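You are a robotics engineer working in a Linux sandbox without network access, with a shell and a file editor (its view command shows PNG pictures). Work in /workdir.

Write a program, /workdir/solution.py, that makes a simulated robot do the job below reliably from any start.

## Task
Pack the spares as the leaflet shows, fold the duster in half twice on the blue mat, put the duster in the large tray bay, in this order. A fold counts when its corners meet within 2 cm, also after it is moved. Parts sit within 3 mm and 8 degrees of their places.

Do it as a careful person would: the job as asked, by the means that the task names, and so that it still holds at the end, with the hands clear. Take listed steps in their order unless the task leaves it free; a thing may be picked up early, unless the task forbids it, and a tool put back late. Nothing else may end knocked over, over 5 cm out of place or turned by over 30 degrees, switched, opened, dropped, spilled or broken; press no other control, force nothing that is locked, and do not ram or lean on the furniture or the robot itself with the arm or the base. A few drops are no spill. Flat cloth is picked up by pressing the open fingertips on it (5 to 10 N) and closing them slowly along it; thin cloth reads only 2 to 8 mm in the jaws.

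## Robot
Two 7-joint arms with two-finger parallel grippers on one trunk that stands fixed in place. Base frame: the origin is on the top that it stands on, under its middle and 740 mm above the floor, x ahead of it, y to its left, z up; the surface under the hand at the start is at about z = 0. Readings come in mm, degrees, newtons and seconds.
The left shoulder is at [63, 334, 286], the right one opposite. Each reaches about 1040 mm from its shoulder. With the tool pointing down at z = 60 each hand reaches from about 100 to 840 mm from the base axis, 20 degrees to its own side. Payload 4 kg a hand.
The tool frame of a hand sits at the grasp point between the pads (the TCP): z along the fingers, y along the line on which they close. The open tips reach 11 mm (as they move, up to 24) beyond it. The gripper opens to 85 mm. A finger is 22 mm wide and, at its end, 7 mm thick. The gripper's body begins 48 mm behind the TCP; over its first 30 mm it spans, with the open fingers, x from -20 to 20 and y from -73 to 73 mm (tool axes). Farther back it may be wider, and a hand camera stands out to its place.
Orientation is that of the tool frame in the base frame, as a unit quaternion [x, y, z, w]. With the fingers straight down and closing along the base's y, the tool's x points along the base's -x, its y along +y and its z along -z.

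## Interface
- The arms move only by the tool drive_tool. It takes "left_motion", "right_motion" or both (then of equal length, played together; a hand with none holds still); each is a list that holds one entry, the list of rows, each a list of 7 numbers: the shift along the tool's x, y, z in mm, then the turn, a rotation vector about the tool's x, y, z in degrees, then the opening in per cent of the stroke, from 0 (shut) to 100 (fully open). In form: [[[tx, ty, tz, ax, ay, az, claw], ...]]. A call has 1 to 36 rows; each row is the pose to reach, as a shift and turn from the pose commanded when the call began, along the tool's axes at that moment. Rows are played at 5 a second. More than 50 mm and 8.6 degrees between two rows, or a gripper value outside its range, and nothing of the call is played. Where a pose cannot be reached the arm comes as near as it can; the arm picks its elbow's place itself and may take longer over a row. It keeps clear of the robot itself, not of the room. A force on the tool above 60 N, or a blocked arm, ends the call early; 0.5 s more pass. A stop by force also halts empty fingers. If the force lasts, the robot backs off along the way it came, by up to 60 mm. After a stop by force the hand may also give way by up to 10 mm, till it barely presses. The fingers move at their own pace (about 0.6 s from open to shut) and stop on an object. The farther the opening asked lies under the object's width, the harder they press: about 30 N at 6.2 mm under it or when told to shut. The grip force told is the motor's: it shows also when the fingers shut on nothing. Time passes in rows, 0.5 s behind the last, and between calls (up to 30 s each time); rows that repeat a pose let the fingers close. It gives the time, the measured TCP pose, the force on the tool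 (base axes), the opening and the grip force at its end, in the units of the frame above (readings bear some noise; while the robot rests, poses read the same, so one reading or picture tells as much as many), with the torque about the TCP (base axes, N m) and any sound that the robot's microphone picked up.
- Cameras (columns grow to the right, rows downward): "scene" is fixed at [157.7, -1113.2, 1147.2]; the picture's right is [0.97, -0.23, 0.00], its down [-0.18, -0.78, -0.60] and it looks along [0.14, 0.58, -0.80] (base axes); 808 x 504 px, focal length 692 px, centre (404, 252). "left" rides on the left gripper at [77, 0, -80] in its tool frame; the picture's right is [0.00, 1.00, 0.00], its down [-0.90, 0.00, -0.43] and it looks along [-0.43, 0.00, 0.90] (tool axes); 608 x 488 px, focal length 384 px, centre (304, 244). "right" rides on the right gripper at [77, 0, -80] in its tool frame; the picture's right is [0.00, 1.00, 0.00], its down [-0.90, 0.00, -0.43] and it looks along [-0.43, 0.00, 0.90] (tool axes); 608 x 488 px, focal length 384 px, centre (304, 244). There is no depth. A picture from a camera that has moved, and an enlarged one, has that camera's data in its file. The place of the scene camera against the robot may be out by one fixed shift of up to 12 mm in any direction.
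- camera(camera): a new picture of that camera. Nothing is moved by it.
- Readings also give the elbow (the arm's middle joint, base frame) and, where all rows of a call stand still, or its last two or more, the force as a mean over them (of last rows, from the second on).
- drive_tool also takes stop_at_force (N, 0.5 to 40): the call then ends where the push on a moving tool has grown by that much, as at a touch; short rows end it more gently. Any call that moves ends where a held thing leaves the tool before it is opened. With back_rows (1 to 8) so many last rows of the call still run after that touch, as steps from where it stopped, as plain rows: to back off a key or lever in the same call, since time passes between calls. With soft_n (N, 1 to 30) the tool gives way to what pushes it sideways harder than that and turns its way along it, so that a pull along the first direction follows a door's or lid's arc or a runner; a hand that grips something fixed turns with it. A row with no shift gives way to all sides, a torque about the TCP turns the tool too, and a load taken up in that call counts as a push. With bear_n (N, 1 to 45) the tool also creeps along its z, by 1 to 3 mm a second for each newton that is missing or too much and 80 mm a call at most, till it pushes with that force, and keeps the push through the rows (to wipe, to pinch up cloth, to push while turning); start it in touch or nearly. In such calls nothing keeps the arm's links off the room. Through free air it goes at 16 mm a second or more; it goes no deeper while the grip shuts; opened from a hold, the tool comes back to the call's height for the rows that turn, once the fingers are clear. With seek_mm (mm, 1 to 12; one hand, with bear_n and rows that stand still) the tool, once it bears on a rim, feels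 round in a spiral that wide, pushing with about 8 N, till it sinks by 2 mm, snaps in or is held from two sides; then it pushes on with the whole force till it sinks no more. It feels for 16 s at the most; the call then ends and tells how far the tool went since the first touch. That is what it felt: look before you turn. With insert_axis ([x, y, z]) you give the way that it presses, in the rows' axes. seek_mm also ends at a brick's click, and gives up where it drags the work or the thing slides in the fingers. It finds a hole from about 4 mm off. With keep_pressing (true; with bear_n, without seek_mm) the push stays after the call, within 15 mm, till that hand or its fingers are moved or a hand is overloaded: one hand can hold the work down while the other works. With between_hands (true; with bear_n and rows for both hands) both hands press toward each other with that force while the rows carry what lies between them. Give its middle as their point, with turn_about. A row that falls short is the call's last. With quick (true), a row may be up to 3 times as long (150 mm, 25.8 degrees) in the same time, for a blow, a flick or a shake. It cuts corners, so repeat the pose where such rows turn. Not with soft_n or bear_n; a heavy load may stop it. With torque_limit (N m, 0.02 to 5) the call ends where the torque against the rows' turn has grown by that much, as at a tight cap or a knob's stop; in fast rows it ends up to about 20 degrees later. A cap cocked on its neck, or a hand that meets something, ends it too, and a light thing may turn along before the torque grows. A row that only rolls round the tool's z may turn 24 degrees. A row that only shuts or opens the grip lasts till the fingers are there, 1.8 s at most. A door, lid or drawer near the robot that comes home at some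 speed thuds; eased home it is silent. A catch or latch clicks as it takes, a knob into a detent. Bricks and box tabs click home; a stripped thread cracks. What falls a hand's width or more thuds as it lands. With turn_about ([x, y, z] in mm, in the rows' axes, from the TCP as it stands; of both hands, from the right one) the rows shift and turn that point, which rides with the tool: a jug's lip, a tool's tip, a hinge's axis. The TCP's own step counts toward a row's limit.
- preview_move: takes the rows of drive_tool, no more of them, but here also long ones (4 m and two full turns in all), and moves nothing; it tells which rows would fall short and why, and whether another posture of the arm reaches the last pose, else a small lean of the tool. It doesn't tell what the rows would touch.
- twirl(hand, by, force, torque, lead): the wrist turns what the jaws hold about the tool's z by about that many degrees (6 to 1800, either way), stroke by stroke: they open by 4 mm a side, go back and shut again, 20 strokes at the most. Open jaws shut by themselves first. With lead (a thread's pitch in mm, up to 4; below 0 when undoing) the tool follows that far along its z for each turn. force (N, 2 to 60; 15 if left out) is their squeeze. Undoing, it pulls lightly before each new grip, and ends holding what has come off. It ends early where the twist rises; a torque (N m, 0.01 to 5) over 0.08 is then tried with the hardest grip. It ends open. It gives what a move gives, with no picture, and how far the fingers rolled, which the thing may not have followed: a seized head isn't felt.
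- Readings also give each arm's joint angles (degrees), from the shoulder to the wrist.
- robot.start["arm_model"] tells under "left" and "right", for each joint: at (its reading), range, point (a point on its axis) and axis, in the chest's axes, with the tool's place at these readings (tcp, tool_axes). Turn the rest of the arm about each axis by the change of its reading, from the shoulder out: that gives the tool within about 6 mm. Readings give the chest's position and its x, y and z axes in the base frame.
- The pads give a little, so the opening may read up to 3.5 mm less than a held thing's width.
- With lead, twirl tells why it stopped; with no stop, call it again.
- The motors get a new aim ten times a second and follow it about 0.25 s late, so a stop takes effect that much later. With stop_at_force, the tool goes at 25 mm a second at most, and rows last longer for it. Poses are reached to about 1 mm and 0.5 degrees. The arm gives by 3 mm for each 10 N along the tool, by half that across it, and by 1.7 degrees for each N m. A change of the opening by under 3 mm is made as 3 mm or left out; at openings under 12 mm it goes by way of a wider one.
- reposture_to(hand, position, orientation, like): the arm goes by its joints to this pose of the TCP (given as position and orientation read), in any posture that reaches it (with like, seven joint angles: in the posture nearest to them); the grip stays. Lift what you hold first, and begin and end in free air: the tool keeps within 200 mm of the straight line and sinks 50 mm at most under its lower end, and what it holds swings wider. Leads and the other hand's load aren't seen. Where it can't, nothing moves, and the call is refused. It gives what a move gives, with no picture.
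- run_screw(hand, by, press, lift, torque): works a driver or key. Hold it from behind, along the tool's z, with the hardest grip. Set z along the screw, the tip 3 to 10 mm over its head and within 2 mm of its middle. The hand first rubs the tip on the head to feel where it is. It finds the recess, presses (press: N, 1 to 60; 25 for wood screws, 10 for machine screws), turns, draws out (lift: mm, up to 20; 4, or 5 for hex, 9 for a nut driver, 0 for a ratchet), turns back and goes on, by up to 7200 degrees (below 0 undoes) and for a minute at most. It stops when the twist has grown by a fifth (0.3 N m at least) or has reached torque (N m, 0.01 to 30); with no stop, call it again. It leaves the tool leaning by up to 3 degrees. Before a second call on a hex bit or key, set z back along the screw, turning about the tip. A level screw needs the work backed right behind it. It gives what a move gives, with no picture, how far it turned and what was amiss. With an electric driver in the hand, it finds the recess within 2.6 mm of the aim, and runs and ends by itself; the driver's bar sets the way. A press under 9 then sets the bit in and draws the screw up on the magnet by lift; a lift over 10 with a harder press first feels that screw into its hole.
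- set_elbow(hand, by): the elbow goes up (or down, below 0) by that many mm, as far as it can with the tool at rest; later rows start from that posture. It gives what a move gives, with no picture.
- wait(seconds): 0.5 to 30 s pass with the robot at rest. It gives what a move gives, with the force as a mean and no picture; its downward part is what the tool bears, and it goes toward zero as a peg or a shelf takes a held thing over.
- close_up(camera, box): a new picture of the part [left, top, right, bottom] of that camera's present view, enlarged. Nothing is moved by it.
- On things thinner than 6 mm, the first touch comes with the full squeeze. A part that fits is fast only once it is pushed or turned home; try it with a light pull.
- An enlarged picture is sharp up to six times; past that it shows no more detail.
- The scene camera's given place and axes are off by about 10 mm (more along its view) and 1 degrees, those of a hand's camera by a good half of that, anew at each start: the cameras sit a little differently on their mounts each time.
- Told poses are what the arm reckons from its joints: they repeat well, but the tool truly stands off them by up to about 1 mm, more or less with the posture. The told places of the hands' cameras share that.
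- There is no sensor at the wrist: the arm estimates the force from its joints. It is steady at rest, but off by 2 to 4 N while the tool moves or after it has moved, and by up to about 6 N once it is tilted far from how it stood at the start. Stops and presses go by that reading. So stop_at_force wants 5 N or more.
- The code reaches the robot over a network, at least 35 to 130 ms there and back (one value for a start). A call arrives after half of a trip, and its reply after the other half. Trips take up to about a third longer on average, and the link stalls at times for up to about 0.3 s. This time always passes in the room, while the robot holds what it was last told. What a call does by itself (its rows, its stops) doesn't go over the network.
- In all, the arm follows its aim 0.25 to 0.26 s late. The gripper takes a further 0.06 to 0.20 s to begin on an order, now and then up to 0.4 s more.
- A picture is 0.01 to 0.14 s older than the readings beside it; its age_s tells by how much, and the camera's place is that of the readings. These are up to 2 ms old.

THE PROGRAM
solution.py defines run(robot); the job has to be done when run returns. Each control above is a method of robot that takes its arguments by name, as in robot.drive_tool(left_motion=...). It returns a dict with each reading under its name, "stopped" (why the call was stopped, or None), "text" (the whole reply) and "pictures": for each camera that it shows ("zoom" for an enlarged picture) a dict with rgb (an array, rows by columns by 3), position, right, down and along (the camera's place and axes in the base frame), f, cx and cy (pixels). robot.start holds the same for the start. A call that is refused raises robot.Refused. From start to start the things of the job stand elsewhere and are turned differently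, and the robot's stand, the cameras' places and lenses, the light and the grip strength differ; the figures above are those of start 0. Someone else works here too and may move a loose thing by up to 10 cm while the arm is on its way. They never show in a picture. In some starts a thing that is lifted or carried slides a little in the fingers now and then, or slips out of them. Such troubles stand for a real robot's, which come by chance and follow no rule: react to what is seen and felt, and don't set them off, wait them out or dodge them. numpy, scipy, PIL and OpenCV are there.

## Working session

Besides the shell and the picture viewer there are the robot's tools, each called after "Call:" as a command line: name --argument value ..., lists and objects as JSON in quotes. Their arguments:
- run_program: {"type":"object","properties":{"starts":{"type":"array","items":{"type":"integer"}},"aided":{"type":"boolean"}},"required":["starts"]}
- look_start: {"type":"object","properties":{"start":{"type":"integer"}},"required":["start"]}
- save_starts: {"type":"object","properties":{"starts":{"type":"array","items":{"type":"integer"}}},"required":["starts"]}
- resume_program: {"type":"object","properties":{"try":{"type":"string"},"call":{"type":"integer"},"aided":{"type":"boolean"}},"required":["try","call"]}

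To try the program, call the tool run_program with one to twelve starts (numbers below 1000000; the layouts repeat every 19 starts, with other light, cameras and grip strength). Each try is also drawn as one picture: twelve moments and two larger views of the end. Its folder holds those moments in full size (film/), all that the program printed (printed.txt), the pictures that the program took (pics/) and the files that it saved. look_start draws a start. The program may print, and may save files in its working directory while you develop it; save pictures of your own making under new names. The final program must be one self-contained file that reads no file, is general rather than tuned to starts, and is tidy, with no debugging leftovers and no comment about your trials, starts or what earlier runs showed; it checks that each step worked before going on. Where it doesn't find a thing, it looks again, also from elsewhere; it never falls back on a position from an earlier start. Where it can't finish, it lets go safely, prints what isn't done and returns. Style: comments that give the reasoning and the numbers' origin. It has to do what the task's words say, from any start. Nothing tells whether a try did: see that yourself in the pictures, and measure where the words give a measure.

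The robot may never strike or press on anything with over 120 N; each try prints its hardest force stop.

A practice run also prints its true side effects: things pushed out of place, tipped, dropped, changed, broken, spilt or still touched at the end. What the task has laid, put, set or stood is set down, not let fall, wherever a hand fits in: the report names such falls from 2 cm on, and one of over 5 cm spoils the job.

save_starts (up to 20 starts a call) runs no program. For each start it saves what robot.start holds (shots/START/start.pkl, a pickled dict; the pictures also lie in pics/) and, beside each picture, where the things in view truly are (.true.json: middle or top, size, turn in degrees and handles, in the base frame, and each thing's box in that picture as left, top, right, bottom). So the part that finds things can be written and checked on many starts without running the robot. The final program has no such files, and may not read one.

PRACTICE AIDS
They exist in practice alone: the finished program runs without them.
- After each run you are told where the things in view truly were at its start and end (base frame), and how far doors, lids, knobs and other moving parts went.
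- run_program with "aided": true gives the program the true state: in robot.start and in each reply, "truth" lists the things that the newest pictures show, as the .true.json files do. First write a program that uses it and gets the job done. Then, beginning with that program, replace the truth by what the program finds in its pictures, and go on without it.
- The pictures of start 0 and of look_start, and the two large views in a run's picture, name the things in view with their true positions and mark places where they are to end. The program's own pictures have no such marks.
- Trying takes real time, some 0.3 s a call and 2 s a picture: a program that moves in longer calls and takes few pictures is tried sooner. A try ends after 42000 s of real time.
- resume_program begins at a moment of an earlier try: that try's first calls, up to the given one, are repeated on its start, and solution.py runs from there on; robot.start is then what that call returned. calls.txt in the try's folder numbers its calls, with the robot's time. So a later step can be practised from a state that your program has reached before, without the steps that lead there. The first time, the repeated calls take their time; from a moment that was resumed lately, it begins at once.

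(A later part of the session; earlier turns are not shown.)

```bash
cd /workdir && cat dev/src/f_outline.py; python3 dev/sp.py '197_*' | cut -c1-900
```

```text
# --------------------------------------------------------------------------- the duster's shape

TUCK = 15.0   # from this shortfall on, a corner that is tucked under is not got out by patting


class Corner:
    """A tip of the silhouette: where it is, the ways its two edges run, the angle between them, and
    how like a square corner of one flat layer it is (0 to 1). A place on a hem may stand in for the
    corner that lies `short` mm farther on."""

    def __init__(self, place, edges, angle, clean, short=0.0):
        self.place, self.edges, self.angle, self.clean, self.short = place, edges, angle, clean, short

    def among(self, places):
        return any(np.hypot(*(self.place - p)[:2]) < 35 for p in places)


class Outline:
    """The duster's silhouette on the level z: `points` in the base frame, anticlockwise, a millimetre apart."""
    HALF = 400

    def __init__(self, view, z):
        self.view, self.frame = view, Frame(view.place, 0)
        cover = np.uint8(self.plan(view.colour("orange"), z) > 0.5)
        blobs = cv2.findContours(cv2.morphologyEx(cover, cv2.MORPH_OPEN, np.ones((3, 3), np.uint8)),
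                                 cv2.RETR_EXTERNAL, cv2.CHAIN_APPROX_NONE)[0]
        blob = max(blobs, key=cv2.contourArea, default=None)
        self.area = 0.0 if blob is None else cv2.contourArea(blob)
        if self.area < 3500:   # the oil dropper has its colour too, but even a tight wad is larger
            self.area = 0.0
            return
        self.mask = cv2.drawContours(np.zeros_like(cover), [blob], 0, 1, -1) > 0
        ring = blob[:, 0, ::-1] - float(self.HALF)
        ring = ring if cv2.contourArea(np.float32(ring), oriented=True) > 0 else ring[::-1]
        ring = ndimage.gaussian_filter1d(ring, 1.2, axis=0, mode="wrap")
        run = np.r_[0, np.cumsum(np.linalg.norm(np.diff(ring, axis=0), axis=1))]
        self.points = self.frame(*(np.interp(np.arange(run[-1]), run, x) for x in ring.T), z)
        self.middle = self.frame(*(np.argwhere(self.mask).mean(axis=0) - self.HALF), z)
        x, y = view.project(self.points).T
        # Shut fingers reach up to row 310 in the middle of the picture, their knuckles to row 420.
        self.whole = bool(np.all((abs(x - 304) < 298) & (y > 5) & (y < np.clip(250 + abs(x - 304), 304, 410))))
        # Where the cloth slopes, its nap shines pale; the edge of a layer casts a shadow.
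        depth, light = (cv2.GaussianBlur(self.plan(image, z), (0, 0), 1.5) for image in (view.rg - view.bg, view.light))
        self.flat = self.mask & (depth > np.percentile(depth[self.mask], 85) - 0.22) & (np.hypot(*np.gradient(light)) < 0.02)

    def plan(self, image, z):
        return self.view.plan(image, self.frame, z, self.HALF, 1.0)

    def likeness(self, place, inward, angle, radius):
        """How well the cloth round `place` agrees with a flat wedge of that angle: overlap over union."""
        u, v = np.mgrid[-radius:radius + 1, -radius:radius + 1]
        near = np.hypot(u, v) < radius
        wedge = near & (abs(wrap(bearing((u, v)) - inward)) < angle / 2)
        a, b = np.round(self.frame.local(place)).astype(int) + self.HALF
        mask, flat = (np.pad(m, radius)[a:a + len(u), b:b + len(u)] for m in (self.mask, self.flat))
        return (flat & wedge).sum() / (mask & near | wedge).sum()

    def corners(self):
        ahead, back = (np.roll(self.points, k, axis=0) - self.points for k in (-26, 26))
        angles = (bearing(back.T) - bearing(ahead.T)) % 360
        found = []
        for i in np.flatnonzero((angles == ndimage.minimum_filter1d(angles, 41, mode="wrap")) & (angles < 135)):
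            ring = np.roll(self.points, -i, axis=0)
            found.append(Corner(ring[0], [unit(ring[40 * k] - ring[6 * k]) for k in (1, -1)], angles[i],
                                self.likeness(ring[0], bearing(ahead[i]) + angles[i] / 2, 90, 50)))
        return found

    def pairs(self):
        """Places that two hands might take: any two tips, or a clean corner and a place far along its hem.
        The corner at that hem's end is often doubled over, and only falls open if it is left free."""
        corners = self.corners()
        pairs = [(a, b) for a in corners for b in corners if a is not b]
        for corner in (c for c in corners if c.clean > 0.6):
            ring = np.roll(self.points, -np.linalg.norm(self.points - corner.place, axis=1).argmin(), axis=0)
            for k in (1, -1):
                end, held = ring[240 * k % len(ring)], ring[220 * k % len(ring)]
                if np.linalg.norm(end - corner.place) > 232 and self.straight(corner.place, end):
                    back = unit(ring[190 * k] - end)
                    stand_in = Corner(end, [back], 180, self.likeness(held, bearing(back) - 90 * k, 180, 32), DUSTER - 240)
                    pairs += [(corner, stand_in), (stand_in, corner)]
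        return pairs

    def farthest(self, way):
        return self.points[np.argmax(self.points @ way)]

    def straight(self, a, b):
        """Whether the silhouette runs straight from a to b."""
        along = a + np.linspace(0.1, 0.9, 17)[:, None] * (b - a)
        return np.linalg.norm(along[:, None] - self.points, axis=2).min(axis=1).max() < 12

    def edge(self, near, inward):
        """The place by `near` where a finger that comes along `inward` meets the silhouette."""
        way = Frame(near, bearing(inward))
        x, y = way.local(self.points).T
        met = x[(abs(y) < 11) & (abs(x) < 45)]
        return way(np.median(met) if len(met) else 0.0, 0, near[2])

    def quad(self, yaw):
        """Corners of the four straight lines that fit it best, anticlockwise from the one nearest to yaw + 45."""
        centre, _, turn = cv2.minAreaRect(np.float32(self.points[:, :2]))
        lines = []
        for k in range(4):
            side = Frame(centre, yaw + wrap(turn - yaw, 90) + 90 * k)
            x, y = side.local(self.points).T
            on = self.points[(x > 0.5 * x.max()) & (abs(y) < 0.75 * abs(y).max()), :2]
            dx, dy, x0, y0 = cv2.fitLine(np.float32(on), cv2.DIST_L1, 0, 0.01, 0.001).ravel()
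            lines.append((dy, -dx, dx * y0 - dy * x0))
        meets = np.cross(lines, np.roll(lines, -1, axis=0))
        return np.c_[meets[:, :2] / meets[:, 2:], np.full(4, self.points[0, 2])]

    def misfit(self, quad):
        """How far each corner of the quad is from the silhouette, and the silhouette at worst from its sides."""
        sides = np.float32(quad[:, :2])
        return (np.linalg.norm(quad[:, None] - self.points, axis=2).min(axis=1),
                max(abs(cv2.pointPolygonTest(sides, (float(x), float(y)), True)) for x, y, _ in self.points[::3]))

    def curled(self, corner, short):
        """Whether a corner that is `short` of its place is curled up. Its hem then shows as a line some 7 per cent
        darker than the cloth round it, where one that is tucked under leaves only soft shades of 3 per cent."""
        view, frame = self.view, Frame(corner, 0)
        cover = np.uint8(view.plan(view.colour("orange"), frame, corner[2], 70, 1.0) > 0.5)
        inner = cv2.erode(cover, cv2.getStructuringElement(cv2.MORPH_ELLIPSE, (7, 7)))
        dark = darkness(view.plan(view.light + view.rg, frame, corner[2], 70, 1.0), inner, 3.5, 0.8)
        return np.sort(dark[np.hypot(*np.mgrid[-70:71, -70:71]) < 2 * short + 10])[-8:].mean() > 0.05

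    def tucked(self, quad):
        """Whether one of these corners is tucked well under: it is blunt, and no hem shows on it."""
        tips = [corner.place for corner in self.corners() if corner.angle < 110]
        return any(short > TUCK and not self.curled(corner, short) and all(np.linalg.norm(tip - corner) > short + 10 for tip in tips)
                   for corner, short in zip(quad, self.misfit(quad)[0]))


def darkness(light, mask, wide, fine):
    """Within the mask: how much darker each place, blurred by `fine`, is than its surroundings, blurred by `wide`."""
    mask = np.float32(mask)
    wide, fine = (cv2.GaussianBlur(light * mask, (0, 0), s) / (cv2.GaussianBlur(mask, (0, 0), s) + 1e-6) for s in (wide, fine))
    return (wide - fine) * mask


def layers_at(view, frame):
    """Of a stack that fills the quarter u, v < 0 of `frame`: the corner of its top layer, and the corner
    that shows farthest from it, each as (u, v). The edge of a layer shows on the next one as a thin dark line."""
    half, step = 70, 0.5
    blobs, _ = ndimage.label(view.plan(view.colour("orange"), frame, frame.centre[2] + 7, half, step) > 0.5)
    cover = np.uint8(blobs == np.bincount(blobs.ravel(), blobs.ravel() > 0).argmax())   # not the amber spares beside it
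    inner = cv2.erode(cover, np.ones((7, 7), np.uint8))
    dark = darkness(view.plan(view.light + view.rg / 2, frame, frame.centre[2] + 7, half, step), inner, 5, 1)
    # Averaged along either hem, the line has no gaps where the layers touch, and the grain is down to 0.005.
    lines = np.max([ndimage.gaussian_filter(dark, blur) for blur in ((9, 0), (0, 9))], axis=0)
    marks, _ = ndimage.label(lines > 0.019, np.ones((3, 3)))
    spans = np.array([0] + [np.hypot(a.stop - a.start, b.stop - b.start) * step for a, b in ndimage.find_objects(marks)])
    free = (cover > 0) & (spans[marks] < 18)
    # Rays from well inside end where the top layer does.
    ways, reach = np.array([heading(a)[:2] for a in np.arange(0, 91)]), np.arange(0, 100, step)
    cells = (-48 + ways[:, None] * reach[:, None] + half) / step
    ends = ndimage.median_filter(reach[ndimage.map_coordinates(free, cells.T, order=0).argmin(axis=0)], 5)
    rim = -48 + ways * ends[:, None]
    cloth = np.argwhere(cover) * step - half
    top, tips = rim[rim.sum(axis=1).argmax()], cloth[(cloth @ [[1, 1, 0.4], [0.4, 1, 1]]).argmax(axis=0)]
    return top, tips[np.linalg.norm(tips - top, axis=1).argmax()]


def lengths(quad):
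    """Of a quad's sides: far, left, near, right."""
    return np.linalg.norm(quad - np.roll(quad, -1, axis=0), axis=1)


def outward(quad, k):
    """The way that halves a quad's corner."""
    return unit(unit(quad[k] - quad[k ^ 1]) + unit(quad[k] - quad[3 - k]))
85: .22 D t .21 D t .39 P .43 .88 Pf .88 1/10/267 1/5/266 
    FLAT 664: 
86: .23 D t .40 D t .47 Pf .45 .47 Pf .47 .52 D t .46 P .45 .85 Pf .85 .94/15/232 1/20/267 1/19/267 Pf 1/19/267 .95/9/251 .99/16/260 1/19/268 P 1/19/268 .96/19/258 .99/17/264 Pf .99/17/264 .99/14/270 1/13/273 1/15/273 1/14/274 Pf 1/14/274 1/8/269 1/11/273 1/14/273 1/14/274 
    FLAT 1095: 
    REDO 1200: .25 D t .46 P .52 .57 P .57 .97/12/252 .98/7/252 Pf .98/7/252 .88 .90/5/231 Pf .90/5/231 .85 Pn .85 1/12/268 1/14/265 1/6/268 
    FLAT 1629: 
    REDO 1709: 
87: .23 D t .42 P .46 .96/10/256 .96/6/255 Pf .96/6/255 singly .32 P .32 .50 D t .42 D t .55 P .57 .97/23/266 .97/16/266 .98/17/266 .98/10/265 .98/10/266 
    FLAT 828: 
    REDO 915: .84 Pn .84 .95/14/250 .96/12/252 .95/21/247 .97/14/251 Pf .97/14/251 1/28/268 P 1/28/268 singly .28 D t .41 D t .48 P .48 .58 P .65 singly t singly .43 D t .53 P .49 .96/14/256 .97/6/259 .98/6/262 
    FLAT 1697: 
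    REDO 1783: 
88: .22 D t .23 D t .55 Pf .50 .71 P .71 .99/10/266 .99/6/266 
    FLAT 572: 
    REDO 654: .89/11/226 .89/12/225 .88 Pn .88 .99/5/259 1/5/259 Pf 1/5/259 1/5/258 1/5/268 
    FLAT 837: 
    REDO 951: .25 D t .29 P .29 .51 P .49 .42 P .44 .80 P .80 .99/15/268 .99/16/262 1/6/266 
    FLAT 1280: 
    REDO 1370: .82 P .82 .94/22/255 1/17/268 .99/18/267 1/20/270 Pf 1/20/270 .88 .93/21/240 .94/15/239 Pf .94/15/239 1/11/267 1/11/266 1/11/267 Pf 1/11/267 1/11/265 1/12/269 Pn 1/12/269 .95/10/254 .96/6/258 .97/13/254 .97/11/254 Pf .97/11/254 1/10/266 1/9/266 
    FLAT 1935: 
    REDO 2027: 
89: .22 D t .29 P .29 .68 P .68 .98/18/249 .98/12/249 .99/8/249 .96/8/241 Pn .96/8/241 1/4/256 1/4/266 
    FLAT 636: 
    REDO 739: .27 D t .43 Pf .42 .41 P .41 .56 P .60 .98/13/265 1/7/268 
    FLAT 1027: 
    REDO 1204: .23 D .25 D .29 D t .19 D t .51 P .53 .98/30/259 Pf .98/30/259 .98/20/264 1/20/269 1/20/268 P 1/20/268 .97/21/258 .97/20/260 .99/11/264 .99/12/264 
    FLAT 1669: 
    REDO 1784: 
90: .22 D t .45 Pf .49 .39 P .52 .46 D t .48 P .48 .98/10/264 1/14/266 1/22/270 Pf 1/22/270 1/20/270 1/8/270 1/5/270 
    FLAT 722: 
    REDO 807: .71 D t .43 P .41 .62 Pf .62 .70 P .70 .93/18/234 .92/24/236 Pn .92/24/236 .99/12/266 P .99/12/266 .96/15/258 .98/6/259 .99/5/258 
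    FLAT 1208: 
    REDO 1387: .18 D .30 D t .45 D t .22 D t .19 D t .29 D t .36 P .42 .40 Pf .41 .45 Pf .45 .46 P .47 .52 D t .27 D t 
    REDO 2093: 
91: .22 D t .45 P .49 .68 P .68 .99/13/262 Pf .99/13/262 .99/15/258 .93/25/243 .96/16/257 .97/17/262 Pn .97/17/262 .98/14/260 .98/6/260 .99/7/266 
    FLAT 673: 
    REDO 767: .76 D t .42 P .45 .95/14/251 1/17/269 .97/16/246 .97/14/251 Pf .97/14/251 singly .30 D t .44 P .47 .95/22/261 .97/15/264 .99/12/265 1/8/268 
    FLAT 1249: 
    REDO 1360: .27 D t .51 P .56 .58 P .57 .93/20/251 .62 P .62 .37 P .40 .96/16/255 .96/15/264 .99/15/267 .92/36/261 .95/32/249 Pn .95/32/249 .97/25/253 .99/24/268 Pf .99/24/268 .96/18/248 .96/21/259 .98/33/266 .98/34/267 P .98/34/267 singly t singly .30 D t .46 P .44 .79 Pn .79 .91/24/230 .80 P .80 
    REDO 2358: 
92: .22 D t .19 D t .45 P .53 .94/14/257 .22 Pf .22 .64 Pf .64 .57 P .92/18/240 .54 D t .32 Pf .32 .41 D t .46 D t .48 P .51 .82 Pf .82 
    REDO 1196: .89/13/231 .91/10/229 .14 D t .46 D t .43 P .45 .71 P .71 singly .24 D t .32 D t .37 P .45 .92/26/257 .91/25/248 .92/20/258 .97/26/259 P .97/26/259 .97/29/263 .77 P .77 .97/32/264 .96/31/264 .46 D t .48 P .58 .11 D t 
    REDO 2180: 
93: .22 D t .43 P .44 .81 Pf .81 .94/8/235 Pn .94/8/235 .97/12/259 .98/4/259 .99/3/261 
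    FLAT 554: 
94: .23 D t .44 P .49 .87 P .87 .95/20/257 .56 P .53 .86 P .86 .99/13/262 1/7/272 
    FLAT 659: singly t 
    REDO 775: .46 D t .44 P .51 .69 P .69 .88 .93/26/248 .95/27/251 P .95/27/251 .98/21/254 .96/11/253 .98/17/258 .98/7/255 Pf .98/7/255 .95/11/239 .94/10/228 1/6/259 
    FLAT 1264: 
    REDO 1351: .88 Pn .88 .96/10/248 .97/6/245 .97/7/250 Pf .97/7/250 .99/9/262 1/8/262 
    FLAT 1496: 
    REDO 1610: 
```

```bash
cd /workdir && for d in runs/197_start*; do echo "== $d"; grep -E "FLAT|HALF|unfold|REDO|APART|measure|taken|no take|!!|TRUE|TB" $d/log.txt | cut -c1-170 | head -60; done 2>&1 | head -230
```

```text
== runs/197_start85
[40]   !! stopped in row 18 (right hand): the held thing left the tool; the commanded pose is now the measured one
[60]   !! stopped in row 10 (right hand): the held thing left the tool; the commanded pose is now the measured one
[80]   !! stopped in row 2 (right hand): the held thing left the tool; the commanded pose is now the measured one
[280]   !! stopped in row 14 (right hand): the held thing left the tool; the commanded pose is now the measured one
[305]   !! stopped in row 6 (right hand): the held thing left the tool; the commanded pose is now the measured one
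[443]   !! stopped in row 12 (left hand): the held thing left the tool; the commanded pose is now the measured one
[457]  FLAT 664 167,-66,8 158,210,1 -107,209,1 -104,-62,4 |388
[473]  measure [277.3 136.9 276.3 135.4] [3.7 5.9 0.2 0.1] 4.15 True 171,157,4 164,159,10 -107,154,13 -101,141,17 |277
[477]  HALF 5.06 1.03 -4.15
[482]   !! stopped in row 10 (left hand): the held thing left the tool; the commanded pose is now the measured one
[484]   taken 61 16.38 5.2 157,145,4 158,135,19 -100,159,14 -102,146,16 |260
[502]  measure [139.4 138.1 137.4 137.7] [3.8 4.  3.1 0.7] 7.81 True -105,153,21 -109,156,14 -100,163,5 -100,156,4 |19
[504]  APART left 11.72 9.48 14.28 -105,153,21 -109,156,14 -100,163,5 -100,156,4 |19
[523]  measure [138.6 138.3 138.6 138.9] [3.7 4.3 2.5 1.6] 3.92 True -105,153,21 -109,156,14 -100,163,5 -100,156,4 |19
[531]   taken 77 0 6.4 -100,152,21 -104,154,15 -98,163,6 -100,156,5 |18
[547]  measure [131.7 141.2 134.7 139.4] [0.7 4.8 1.8 0.9] 2.76 False 305,-6,24 302,-3,17 303,2,7 301,-3,6 |19
[549]  APART right 8.16 10.36 3.71 305,-6,24 302,-3,17 303,2,7 301,-3,6 |19
== runs/197_start86
[467]   !! stopped in row 5 (right hand): the held thing left the tool; the commanded pose is now the measured one
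[565]  FLAT 1095 144,-86,4 147,189,6 -124,189,4 -122,-73,4 |383
[581]  measure [280.2 137.4 280.  133.8] [11.7  6.5  2.1  0.6] 9.9 True 168,143,15 159,159,9 -108,155,4 -95,148,5 |276
[585]  HALF 18.01 2.41 -9.27
[592]   taken 61 13.16 2.9 130,130,17 134,139,43 -108,155,4 -95,148,5 |245
[611]  measure [137.5 140.6 127.5 139.8] [ 5.7  4.7  0.6 13.3] 8.97 True -119,137,10 -121,154,8 -111,159,4 -98,154,4 |27
[613]  APART left 22.11 22.1 9.94 -119,137,10 -121,154,8 -111,159,4 -98,154,4 |27
[613]  REDO 1200
[793]   !! left F [-0.3 -8.  13.4]
[797]  FLAT 1629 134,-33,19 130,233,6 -141,228,1 -134,-35,15 |380
[813]  measure [286.8 135.  276.  135.3] [ 0.5 16.   4.2  1.7] 11.09 True 156,160,4 168,158,13 -105,155,4 -116,137,4 |285
[817]  HALF 1.37 20.57 11.29
[817]  unfold
[830]  REDO 1709
== runs/197_start87
[172]   !! stopped in row 2 (right hand): it sank and bears again, or is held from two sides; the commanded pose is now the measured one
[287]   !! stopped in row 10 (left hand): the held thing left the tool; the commanded pose is now the measured one
[289]   !! stopped in row 4 (left hand): the held thing left the tool; the commanded pose is now the measured one
[450]  FLAT 828 143,-83,4 146,182,4 -122,189,14 -117,-67,4 |380
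[466]  measure [291.9 148.4 282.3 125.9] [ 6.9 21.7  4.   3.5] 13.93 True 181,141,14 163,140,9 -104,141,16 -89,155,18 |286
[470]  HALF 20.28 33.8 -31.3
[470]  unfold
[483]  REDO 915
[562]   !! right F [ 7.4  3.6 18.6]
[722]   !! stopped in row 15 (left hand): the arm was blocked (upper arm on something outside); the commanded pose is now the measured one
[797]  FLAT 1697 158,-64,4 164,190,3 -106,191,6 -112,-83,4 |388
[813]  measure [295.  137.8 279.1 133.7] [20.   5.1  2.   0.5] 16.22 True 160,156,18 178,139,4 -90,155,14 -117,154,11 |295
[817]  HALF 25.71 25.23 42.53
[817]  unfold
[830]  REDO 1783
== runs/197_start88
[329]  FLAT 572 147,-77,9 146,191,5 -120,188,21 -112,-77,21 |376
[345]  measure [290.3 136.7 278.2 125.2] [15.7 13.2  5.9  2.6] 13.47 True 173,138,8 156,156,6 -113,138,22 -100,157,4 |286
[349]  HALF 25.32 25.51 -31.68
[349]  unfold
[362]  REDO 654
[432]  FLAT 837 180,-65,4 166,206,1 -105,193,11 -88,-77,21 |385
[448]  measure [284.8 135.5 271.7 128.6] [12.5  3.1  1.6  0.9] 8.1 True 170,136,11 163,151,7 -111,157,15 -106,159,4 |282
[452]  HALF 17.23 5.06 -10.61
[459]   taken 61 12.32 3.2 115,131,10 129,144,39 -111,157,15 -106,159,4 |242
[477]  measure [145.9 134.5 135.3 134.3] [9.9 2.2 1.  0.6] 6.47 True -114,135,14 -116,154,15 -112,158,10 -106,159,4 |27
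[479]  APART left 22.82 23.15 27.46 -114,135,14 -116,154,15 -112,158,10 -106,159,4 |27
[479]  REDO 951
[612]  FLAT 1280 178,-67,4 173,203,11 -102,191,4 -88,-71,4 |381
[628]  measure [265.3 151.9 276.6 122. ] [7.9 9.5 3.9 1.8] 11.19 True 163,151,6 169,142,12 -104,143,5 -97,166,13 |273
[632]  HALF 10.32 22.46 -0.15
[632]  unfold
[645]  REDO 1370
[871]  FLAT 1935 136,-68,22 158,190,14 -107,208,5 -132,-63,4 |384
[887]  measure [296.7 127.6 277.  147.9] [28.7  1.   1.2  1.4] 22.13 True 149,171,4 173,135,17 -93,158,18 -118,153,13 |292
[891]  HALF 44.53 15.39 19.63
[891]  unfold
[904]  REDO 2027
== runs/197_start89
[217]   !! stopped in row 15 (right hand): the held thing left the tool; the commanded pose is now the measured one
[348]   !! left F [ 6.   1.9 12.7]
[419]  FLAT 636 165,-83,4 151,185,22 -115,187,15 -103,-84,16 |389
[435]  measure [278.3 139.2 278.2 129. ] [0.7 3.2 2.  0.4] 2.77 True 171,152,10 156,145,27 -109,156,15 -99,158,4 |280
[439]  HALF 19.85 1.1 -18.8
[446]   taken 61 7.16 3.6 127,148,12 98,139,34 -104,158,14 -99,158,4 |231
[465]  measure [149.1 138.3 145.3 140.2] [ 4.5  2.7 20.9  2.6] 18.07 True -127,160,13 -109,146,4 -107,160,13 -100,158,4 |28
[467]  APART left 2.03 4.95 31.86 -127,160,13 -109,146,4 -107,160,13 -100,158,4 |28
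[467]  REDO 739
[597]  FLAT 1027 167,-60,17 140,203,12 -128,181,4 -91,-79,24 |381
[613]  measure [283.  138.1 272.9 130.5] [6.8 8.1 0.2 0.7] 5 True 175,152,4 161,159,14 -104,157,4 -96,158,4 |279
[617]  HALF 15.09 1.49 -13.53
[624]   taken 61 10.47 3.1 141,131,7 121,164,31 -104,157,4 -96,158,4 |247
[643]  measure [143.1 143.2 139.8 137. ] [4.7 5.9 4.3 2.3] 3.67 True -89,159,23 -104,161,6 -107,157,5 -98,159,4 |25
[645]  APART left 16.23 18.83 19.2 -89,159,23 -104,161,6 -107,157,5 -98,159,4 |25
[664]  measure [142.2 142.8 140.2 137.2] [4.7 5.4 4.7 2.2] 3.4 True -89,159,23 -104,161,6 -107,157,5 -98,159,4 |25
[672]   taken 77 0 5.7 -91,155,24 -103,159,5 -106,155,4 -98,159,4 |25
[688]  measure [130.7 144.  115.5 136.7] [3.5 9.  1.1 2.4] 6.62 True 320,3,24 303,3,7 301,1,6 306,3,5 |26
[690]  APART right 18.86 21.08 6.25 320,3,24 303,3,7 301,1,6 306,3,5 |26
[690]  REDO 1204
[875]  FLAT 1669 171,-42,23 160,194,20 -103,188,17 -84,-78,20 |365
[891]  measure [275.1 136.7 275.8 135.1] [6.4 8.  1.4 0.1] 5.61 True 168,155,4 170,145,25 -94,151,26 -102,155,4 |273
[895]  HALF 13.86 6.63 8.13
[902]   taken 61 24.12 8 142,129,9 124,136,47 -94,151,26 -102,155,4 |245
[903]   !! left F [-3.4  5.5 13.6]
[910]   taken 74 0 3.6 124,130,8 115,165,24 -94,151,26 -102,155,4 |227
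[928]  measure [135.4 153.3 133.6 143. ] [ 6.7 13.2  4.9  8.9] 9.27 True -83,160,36 -93,167,6 -97,153,21 -104,154,4 |39
[930]  APART left 24.3 19.54 29.05 -83,160,36 -93,167,6 -97,153,21 -104,154,4 |39
[930]  REDO 1784
== runs/197_start90
[49]   !! stopped in row 2 (right hand): it sank and bears again, or is held from two sides; the commanded pose is now the measured one
[115]   !! stopped in row 2 (right hand): it sank and bears again, or is held from two sides; the commanded pose is now the measured one
[376]   !! left F [-7.6  2.4 13.2]
[409]  FLAT 722 156,-79,19 169,187,8 -104,191,4 -107,-84,11 |387
[425]  measure [288.2 143.  257.2 108.6] [21.6  8.1  6.9  1.4] 17.44 True 153,118,4 178,110,18 -86,157,4 -101,155,7 |283
[429]  HALF 31.35 6.07 29.51
[429]  unfold
[442]  REDO 807
[550]   !! stopped in row 6 (right hand): the held thing left the tool; the commanded pose is now the measured one
[597]  FLAT 1208 167,-83,4 175,191,8 -91,184,18 -100,-83,4 |388
[617]  measure [290.6 136.3 271.9 134.8] [12.9 14.4  0.8  3.4] 11.81 True 161,140,15 174,130,8 -88,153,21 -112,148,4 |286
[621]  HALF 19.75 19.54 35.14
[628]   taken 61 41.14 5.5 113,117,26 107,132,17 -88,153,21 -112,148,4 |228
[646]  measure [140.6 140.1 134.2 140.5] [ 0.9 15.4  2.2  3.4] 12.1 True -91,146,10 -97,146,12 -91,155,19 -112,148,4 |27
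[648]  APART left 19.36 21.37 8.24 -91,146,10 -97,146,12 -91,155,19 -112,148,4 |27
[667]  measure [141.4 142.1 133.5 140.9] [ 0.9 16.   2.9  3.3] 12.71 True -91,146,10 -97,146,12 -91,155,19 -112,148,4 |27
[675]   taken 77 0 11.7 -92,145,15 -98,146,16 -94,153,21 -112,149,4 |25
[691]  measure [122.7 140.2  49.3 141. ] [ 6.1  9.  10.5  3.3] 29.63 True 309,-8,14 300,-11,17 303,-3,22 272,-8,5 |39
[691]  REDO 1387
[854]   !! stopped in row 5 (right hand): the held thing left the tool; the commanded pose is now the measured one
[988]  REDO 2093
== runs/197_start91
[203]   !! stopped in row 2 (right hand): it sank and bears again, or is held from two sides; the commanded pose is now the measured one
[365]  FLAT 673 145,-77,23 161,191,4 -113,191,15 -116,-78,9 |385
[381]  measure [287.3 138.1 276.9 133.4] [22.3  4.4  3.8  4. ] 14.58 True 149,136,4 179,126,4 -91,157,17 -109,157,4 |290
[385]  HALF 38.52 16.09 46.89
[385]  unfold
[398]  REDO 767
[513]   !! stopped in row 3 (left hand): the held thing left the tool; the commanded pose is now the measured one
[602]  FLAT 1249 171,-67,18 157,193,9 -105,183,18 -104,-81,5 |378
[618]  measure [274.2 134.6 276.1 133.5] [2.2 5.1 0.8 0.6] 5.13 True 169,155,4 168,154,12 -99,150,22 -106,156,11 |275
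[622]  HALF 4.23 2.25 -0.21
[629]   taken 61 18.87 3.2 129,143,15 114,150,52 -98,149,22 -106,156,11 |235
[647]  measure [148.1 138.3 154.4 138.5] [ 4.1  1.5 14.2  2.3] 12.65 True -131,147,25 -134,158,5 -113,156,9 -105,158,4 |35
[649]  APART left 6.84 7.92 39.62 -131,147,25 -134,158,5 -113,156,9 -105,158,4 |35
[649]  REDO 1360
[924]   !! stopped in row 1 (left hand): the arm was blocked (arm near the other arm); the commanded pose is now the measured one
[1043]  REDO 2358
== runs/197_start92
[123]   !! stopped in row 13 (right hand): the held thing left the tool; the commanded pose is now the measured one
[168]   !! stopped in row 5 (right hand): the held thing left the tool; the commanded pose is now the measured one
[187]   !! stopped in row 23 (right hand): the held thing left the tool; the commanded pose is now the measured one
[441]   !! right F [ 4.   0.8 14.7]
[628]  REDO 1196
[911]   !! stopped in row 5 (right hand): the held thing left the tool; the commanded pose is now the measured one
[1027]  REDO 2180
== runs/197_start93
[331]  FLAT 554 165,-81,4 161,186,14 -105,191,13 -108,-73,4 |383
[347]  measure [275.4 135.1 276.6 137.2] [4.5 5.6 0.3 0.4] 3.53 True 166,157,4 167,149,17 -101,157,17 -109,153,10 |276
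[351]  HALF 4.94 5.65 3.74
[358]   taken 61 21.36 3.1 122,148,4 117,143,38 -101,155,17 -109,153,11 |231
[376]  measure [136.5 143.2 144.9 138. ] [ 1.7  2.1 15.1  0.6] 11.43 True -118,160,19 -117,139,6 -104,157,6 -109,155,5 |24
[381]  APART left 2.68 3.7 14.89 -118,160,19 -117,139,6 -104,157,6 -109,155,5 |24
[400]  measure [136.2 142.2 145.  137.8] [ 2.   2.5 14.8  0.4] 11.43 True -118,160,19 -117,139,6 -104,157,6 -109,155,5 |24
[409]   taken 77 0 7.2 -121,158,16 -117,138,7 -104,157,6 -109,155,5 |23
[426]  measure [133.2 141.9 136.2 140.2] [ 3.5  1.8 11.3  1. ] 8.86 False 301,6,22 302,-15,10 311,3,7 297,-1,8 |24
[428]  APART right 7.16 4.05 11.85 301,6,22 302,-15,10 311,3,7 297,-1,8 |24
== runs/197_start94
[84]   !! stopped in row 10 (right hand): the held thing left the tool; the commanded pose is now the measured one
[379]  FLAT 659 149,-58,4 157,214,1 -110,211,17 -116,-59,16 |386
[395]  measure [277.3 137.6 280.  136.5] [3.8 5.9 2.3 0.6] 4 True 161,150,6 165,158,5 -99,149,26 -109,157,4 |274
[399]  HALF 0.9 25.72 -3.36
[399]  unfold
[408]   !! stopped in row 5 (right hand): the held thing left the tool; the commanded pose is now the measured one
[428]  REDO 775
[531]   !! left F [-14.5   2.6  -1.9] right F [16.9 -4.1  2.1]
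[623]  FLAT 1264 163,-39,9 160,225,6 -112,219,4 -102,-56,4 |384
[639]  measure [273.7 145.5 274.8 130.4] [ 0.3 11.2  1.1  2.6] 8.36 True 159,155,12 158,154,22 -107,143,12 -100,167,15 |267
[643]  HALF 2.68 26.29 -4.21
[643]  unfold
[656]  REDO 1351
[712]  FLAT 1496 141,-80,9 151,193,12 -107,194,7 -131,-63,4 |381
[728]  measure [275.6 139.4 276.6 133.1] [2.6 7.1 2.  0.5] 6.92 True 162,149,5 167,149,16 -98,158,21 -108,142,17 |275
[732]  HALF 1.46 16.47 6.8
[739]   taken 61 23.28 2.8 139,132,4 136,146,26 -98,158,21 -108,142,17 |247
[757]  measure [131.4 149.6 143.3 136.9] [2.3 3.  7.8 2.2] 6.67 True -100,166,17 -100,171,6 -105,160,11 -110,154,8 |20
[759]  APART left 6.22 5.88 24.26 -100,166,17 -100,171,6 -105,160,11 -110,154,8 |20
[759]  REDO 1610
```

```bash
cd /workdir && cat dev/harness.py; python3 dev/f1.py '197_*' | cut -c1-200
```

```text
# --------------------------------------------------------------------------- practice log
import pickle
_S = dict(calls=0, bench=None, truth=None, order=None, last="")
np.set_printoptions(precision=1, suppress=True, linewidth=170)


def _corners(ordered=True):
    t, b = _S["truth"], _S["bench"]
    if not t or "own_corners" not in t or b.mat is None:
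        return ""
    C = np.array(t["own_corners"])
    C = C[_S["order"]] if ordered and _S["order"] else C
    return " ".join(",".join(str(int(round(x))) for x in c) for c in np.c_[b.mat.local(C), C[:, 2]]) + f" |{max(np.linalg.norm(p - q) for p in C for q in C):.0f}"


def log(*w, show=False, snap=0, once=0):
    b = _S["bench"]
    if snap:
        if _S["truth"] and w[0].strip() in ("taken", "turned", "gate", "landed", "opened"):
            b.robot.camera(camera="scene")
        w = (*w, _corners())
    s = " ".join(f"{x:.2f}".rstrip("0").rstrip(".") if isinstance(x, (float, np.floating)) else str(x) for x in w)
    if once and s == _S["last"]:
        return
    _S["last"] = s
    with open("log.txt", "a") as f:
        f.write(f"[{_S['calls']}] {s}\n")
    if b and b.tray is not None:
        pickle.dump(dict(mount=b.mount, white=b.white, tray=(b.tray.centre, b.tray.yaw), mat=b.mat and (b.mat.centre, b.mat.yaw)), open("bench.pkl", "wb"))


class _Counted:
    def __init__(s, r):
        s._r = r

    def __getattr__(s, k):
        a = getattr(s._r, k)
        if not callable(a) or k == "Refused":
            return a

        def f(**y):
            _S["calls"] += 1
            r = a(**y)
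            if k == "camera":
                _S["truth"] = next((t for t in r.get("truth", []) if t["name"] == "duster"), _S["truth"])
            if k == "preview_move" and "fall short" in r["text"]:
                log("  ?? cannot", r["text"][r["text"].index("fall short"):][:160].replace("\n", " "))
            if "left_joint angles" in r:
                with open("joints.txt", "a") as fj:
                    fj.write(f"{_S['calls']} " + " | ".join(" ".join(f"{x:.0f}" for x in r[h + "_position"]) + " : " + " ".join(f"{x:.0f}" for x in r[h + "_joint angles"]) for h in HANDS) + "\n")
            if k == "drive_tool":
                note = [r["stopped"][:150]] if r["stopped"] and "as was asked" not in r["stopped"] else []
                note += [f"{h} F {np.array(r[h + '_contact_force'])}" for h in HANDS if np.linalg.norm(r[h + "_contact_force"]) > 14]
                if note:
                    log("  !!", *note)
            return r
        return f


_init, _view_of, _fold_once = Bench.__init__, Folder.view_of, Folder.fold_once


def _new_init(s, robot):
    _init(s, _Counted(robot))
    _S["bench"] = s


def _new_view_of(s, *a):
    o = _view_of(s, *a)
    log(" truth", _corners(False))
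    return o


def _new_fold_once(s, quad, *a):
    if _S["truth"] and "own_corners" in _S["truth"]:
        _S["order"] = [int(np.linalg.norm(np.array(_S["truth"]["own_corners"]) - quad[k], axis=1).argmin()) for k in (3, 0, 1, 2)]
    log(" FLAT", round(s.arms.now["time_s"]), _corners())
    return _fold_once(s, quad, *a)


Bench.__init__, Folder.view_of, Folder.fold_once = _new_init, _new_view_of, _new_fold_once
197_start85 473 off -2.7 -2.9 ['2.4', '2.0'] rot -0.3 sides 271 276 T-B left [-6. 13.] right [-7.  2.] z [8. 1. 1. 4.]
197_start86 581 off -1.2 -2.7 ['1.9', '4.3'] rot -1.4 sides 262 275 T-B left [-13.   7.] right [-9. 16.] z [4. 6. 4. 4.]
197_start86 813 off -5.7 -4.2 ['3.1', '1.9'] rot  0.7 sides 263 266 T-B left [11. 18.] right [12. -2.] z [19.  6.  1. 15.]
197_start87 466 off -1.1  8.8 ['3.5', '8.0'] rot -2.5 sides 256 265 T-B left [-15. -14.] right [-18.  -1.] z [ 4.  4. 14.  4.]
197_start87 813 off -0.0 -1.1 ['3.2', '1.9'] rot  1.9 sides 274 254 T-B left [27.  1.] right [ 18. -17.] z [4. 3. 6. 4.]
197_start88 345 off  0.5  4.2 ['2.0', '2.0'] rot  0.3 sides 265 268 T-B left [-13. -19.] right [-17.  18.] z [ 9.  5. 21. 21.]
197_start88 448 off -1.3  5.3 ['2.0', '3.2'] rot  2.7 sides 270 271 T-B left [-5. -2.] right [-7. 15.] z [ 4.  1. 11. 21.]
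197_start88 628 off  2.2  3.8 ['2.0', '4.0'] rot  1.7 sides 262 270 T-B left [ -7. -23.] right [ 6. -9.] z [ 4. 11.  4.  4.]
197_start88 887 off -1.3  2.6 ['2.0', '6.4'] rot -2.5 sides 272 259 T-B left [25.  5.] right [ 24. -36.] z [22. 14.  5.  4.]
197_start89 435 off  2.1  5.3 ['2.1', '2.1'] rot -0.1 sides 271 268 T-B left [-10.  -2.] right [-15.  -7.] z [ 4. 22. 15. 16.]
197_start89 613 off -3.6 -4.3 ['3.6', '2.1'] rot  4.5 sides 263 264 T-B left [-8. -1.] right [-14.   7.] z [17. 12.  4. 24.]
197_start89 891 off -1.0 -3.0 ['2.1', '2.1'] rot  4.6 sides 266 236 T-B left [ 8. -4.] right [  2. -10.] z [23. 20. 17. 20.]
197_start90 425 off  0.7 -5.2 ['3.5', '3.9'] rot  0.1 sides 275 266 T-B left [15.  2.] right [25. -8.] z [19.  8.  4. 11.]
197_start90 617 off  1.8  2.1 ['2.0', '4.7'] rot  0.8 sides 267 274 T-B left [24.  5.] right [ 13. -10.] z [ 4.  8. 18.  4.]
197_start91 381 off  2.4  4.4 ['2.0', '8.0'] rot  0.1 sides 269 269 T-B left [18.  0.] right [ 30. -10.] z [23.  4. 15.  9.]
197_start91 618 off  5.1 -4.6 ['2.0', '2.0'] rot  2.6 sides 264 260 T-B left [ 7. -6.] right [-1. -1.] z [18.  9. 18.  5.]
197_start93 347 off -4.2  3.7 ['3.1', '1.9'] rot -1.4 sides 264 267 T-B left [8. 4.] right [ 1. -8.] z [ 4. 14. 13.  4.]
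197_start94 395 off  0.9  1.6 ['2.0', '2.0'] rot  0.4 sides 270 272 T-B left [10. -8.] right [4. 8.] z [ 4.  1. 17. 16.]
197_start94 639 off  2.5  4.6 ['2.0', '2.5'] rot  2.5 sides 275 264 T-B left [ -7. -24.] right [-1. -1.] z [9. 6. 4. 4.]
197_start94 728 off  1.5  1.6 ['3.5', '2.0'] rot -1.9 sides 258 273 T-B left [10. 16.] right [5. 0.] z [ 9. 12.  7.  4.]
```

```bash
cd /workdir && python3 dev/chain.py '190_*' '191_*' '192_*' '195_*' | cut -c1-200; cat dev/chain.py | head -50; grep -h -E "taken [0-9]+ 0 |gate|landed|opened|patted" runs/194_*/log.txt runs/193_*/log.txt | cut -c1-140 | head -50
```

```text
190/44 | TB   6, 16   4, 11 | 3.2       5, -1, 8  -2,  9, 3   6,  8, 0 =12/13 m10,11 | 6.5      13, -2, 7   3,  7, 5   5,  5, 1 =13/14 m 8,10
190/45 | TB  -7, -6  -9,  2 | 3.2      -9,  8, 9 -10,  1, 4 -11, -6, 2 =14/15 m 1, 4 | 9.6      10, 12,-3   7,  4, 0   5, -4, 2 =16/17 m16,14
190/47 | TB   1,  1  -1,  1 | 2.7      -7,  6,15 -11,  5,12   1,  3, 1 =12/17 m 2, 5 | 9.4      36, 11, 9   6, -1,18   6,  0, 2 =37/38 m36,37
190/49 | TB  -3,  2 -15,  8 | 8.7     -14, -1, 9 -16,  3, 9 -16, -4, 0 =16/18 m19,23 | 4.4     -12, -1,18 -16,  2,11 -17, -5, 0 =17/21 m 4, 9
190/51 | TB  14, -2   7,-22 | 4        -8,  4, 5 -22,-28, 4   7,  7, 3 =45/45 m33,17 | 8.8      21, 18, 7  -2,-25, 7  20,  9, 9 =48/48 m26,29
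190/52 | TB   5,  5   0,  2 | 7.6     -16, -2, 4 -37, -2, 0 -20, -4, 0 =37/37 m37,37 | 4.9     -27, -7, 9 -35, -7, 0 -19,-10, 0 =35/35 m 7, 7
"""per attempt: half fold, stack on mat, nose width, stack in bay (rel. L4), and what the program measured"""
import sys,glob,re,numpy as np
def cs(l): return np.array([[float(x) for x in m] for m in re.findall(r'(-?\d+),(-?\d+),(-?\d+)',l)])
def rel(C): return ' '.join('%3d,%3d,%2d'%tuple(c-C[3]) for c in C[:3])
def sp(C,n): return max(np.linalg.norm((a-b)[:n]) for a in C for b in C)
for d in [d for g in sys.argv[1].split(',') for d in sorted(glob.glob('/workdir/runs/'+g))]:
    row=None
    def out():
        if row and len(row)>2: print(' | '.join(row))
    for l in open(d+'/log.txt'):
        if ' FLAT ' in l: out(); row=[d[-11:-8]+'/'+d.split('start')[1]]; st=0; w=[]
        if not row: continue
        C=cs(l)
        if ' measure ' in l and st==0 and len(C)==4: row.append('TB %3d,%3d %3d,%3d'%(*(C[2]-C[3])[:2],*(C[1]-C[0])[:2])); st=1
        if ' taken ' in l: t=l.split(); w.append(t[4]); last=C
        if ' APART ' in l and len(C)==4:
            t=l.split(); row.append('%-8s'%'/'.join(w[-2:])+rel(C)+' =%2d/%2d'%(sp(C,2),sp(C,3))+' m'+','.join('%2d'%float(x) for x in t[3:6] if ',' not in x)); w=[]
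    out()
[156]   taken 75 0 4.4 -102,159,20 -118,160,5 -106,155,7 -104,147,5 |22
[159]   gate 4.4 120,28,10 106,29,4 119,21,4 118,13,4 |19
[161]   landed 4.4 308,-5,22 290,-6,8 303,-8,9 304,-17,7 |23
[164]   opened 307,-4,22 289,-6,9 302,-8,9 304,-16,7 |23
[169]   patted 307,-4,21 289,-6,9 301,-8,9 303,-15,7 |22
[156]   taken 45 0 4 -96,162,18 -113,162,5 -102,157,6 -104,147,5 |21
[159]   gate 4 101,38,18 85,44,7 90,38,7 77,31,8 |27
[161]   landed 4.4 282,-5,22 264,-2,10 270,-5,9 259,-17,10 |29
[164]   opened 282,-5,22 264,-2,10 270,-5,9 259,-17,10 |29
[169]   patted 284,-5,22 265,-3,10 270,-6,9 259,-17,10 |30
```

```bash
cd /workdir && for d in runs/197_start{85,86,88,89,90,91,93,94}; do echo "== $d"; grep -E -A3 "turned" $d/log.txt | grep -E "turned|smoothed" | cut -c1-120; done
```

```text
== runs/197_start85
[490]   turned 35 -93,153,29 -103,149,25 -100,163,6 -100,156,5 |26
[494]   smoothed -93,153,29 -103,149,25 -100,163,6 -100,156,5 |26
[498]   smoothed -93,153,29 -103,149,25 -100,163,6 -100,156,5 |26
== runs/197_start86
[599]   turned 20 -80,139,30 -112,149,26 -109,154,5 -96,150,7 |41
[603]   smoothed -80,139,30 -112,149,26 -109,154,5 -96,150,7 |41
[607]   smoothed -80,139,30 -112,149,26 -109,154,5 -96,150,7 |41
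== runs/197_start88
[465]   turned 35 -64,137,20 -114,151,21 -110,157,16 -106,159,4 |52
[469]   smoothed -64,137,20 -114,151,21 -110,157,16 -106,159,4 |52
[473]   smoothed -64,137,20 -114,151,21 -110,157,16 -106,159,4 |52
== runs/197_start89
[453]   turned 20 -107,153,20 -104,148,7 -105,160,13 -100,158,4 |18
[457]   smoothed -107,153,20 -104,148,7 -105,160,13 -100,158,4 |18
[461]   smoothed -107,153,20 -104,148,7 -105,160,13 -100,158,4 |18
[631]   turned 20 -78,152,33 -101,161,6 -105,158,5 -96,158,4 |40
[635]   smoothed -78,152,33 -101,161,6 -105,158,5 -96,158,4 |40
[639]   smoothed -78,152,33 -101,161,6 -105,158,5 -96,158,4 |40
[916]   turned 35 -65,131,40 -91,158,17 -93,150,25 -103,154,4 |57
[920]   smoothed -65,131,40 -91,158,17 -93,150,25 -103,154,4 |57
[924]   smoothed -65,131,40 -91,158,17 -93,150,25 -103,154,4 |57
== runs/197_start90
[634]   turned 35 -86,145,13 -100,133,6 -88,153,21 -112,148,4 |29
[638]   smoothed -86,145,13 -100,133,6 -88,153,21 -112,148,4 |29
[642]   smoothed -86,145,13 -100,133,6 -88,153,21 -112,148,4 |29
== runs/197_start91
[635]   turned 35 -128,148,32 -128,159,7 -112,156,11 -105,158,4 |37
[639]   smoothed -128,148,32 -128,159,7 -112,156,11 -105,158,4 |37
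[643]   smoothed -128,148,32 -128,159,7 -112,156,11 -105,158,4 |37
== runs/197_start93
[364]   turned 35 -102,149,45 -115,128,13 -103,156,10 -109,155,9 |40
[368]   smoothed -102,149,45 -115,128,13 -103,156,10 -109,155,9 |40
[372]   smoothed -102,149,45 -115,128,13 -103,156,10 -109,155,9 |40
== runs/197_start94
[745]   turned 35 -81,161,28 -95,163,20 -100,156,25 -108,144,17 |34
[749]   smoothed -81,161,28 -95,163,20 -100,156,25 -108,144,17 |34
[753]   smoothed -81,161,28 -95,163,20 -100,156,25 -108,144,17 |34
```

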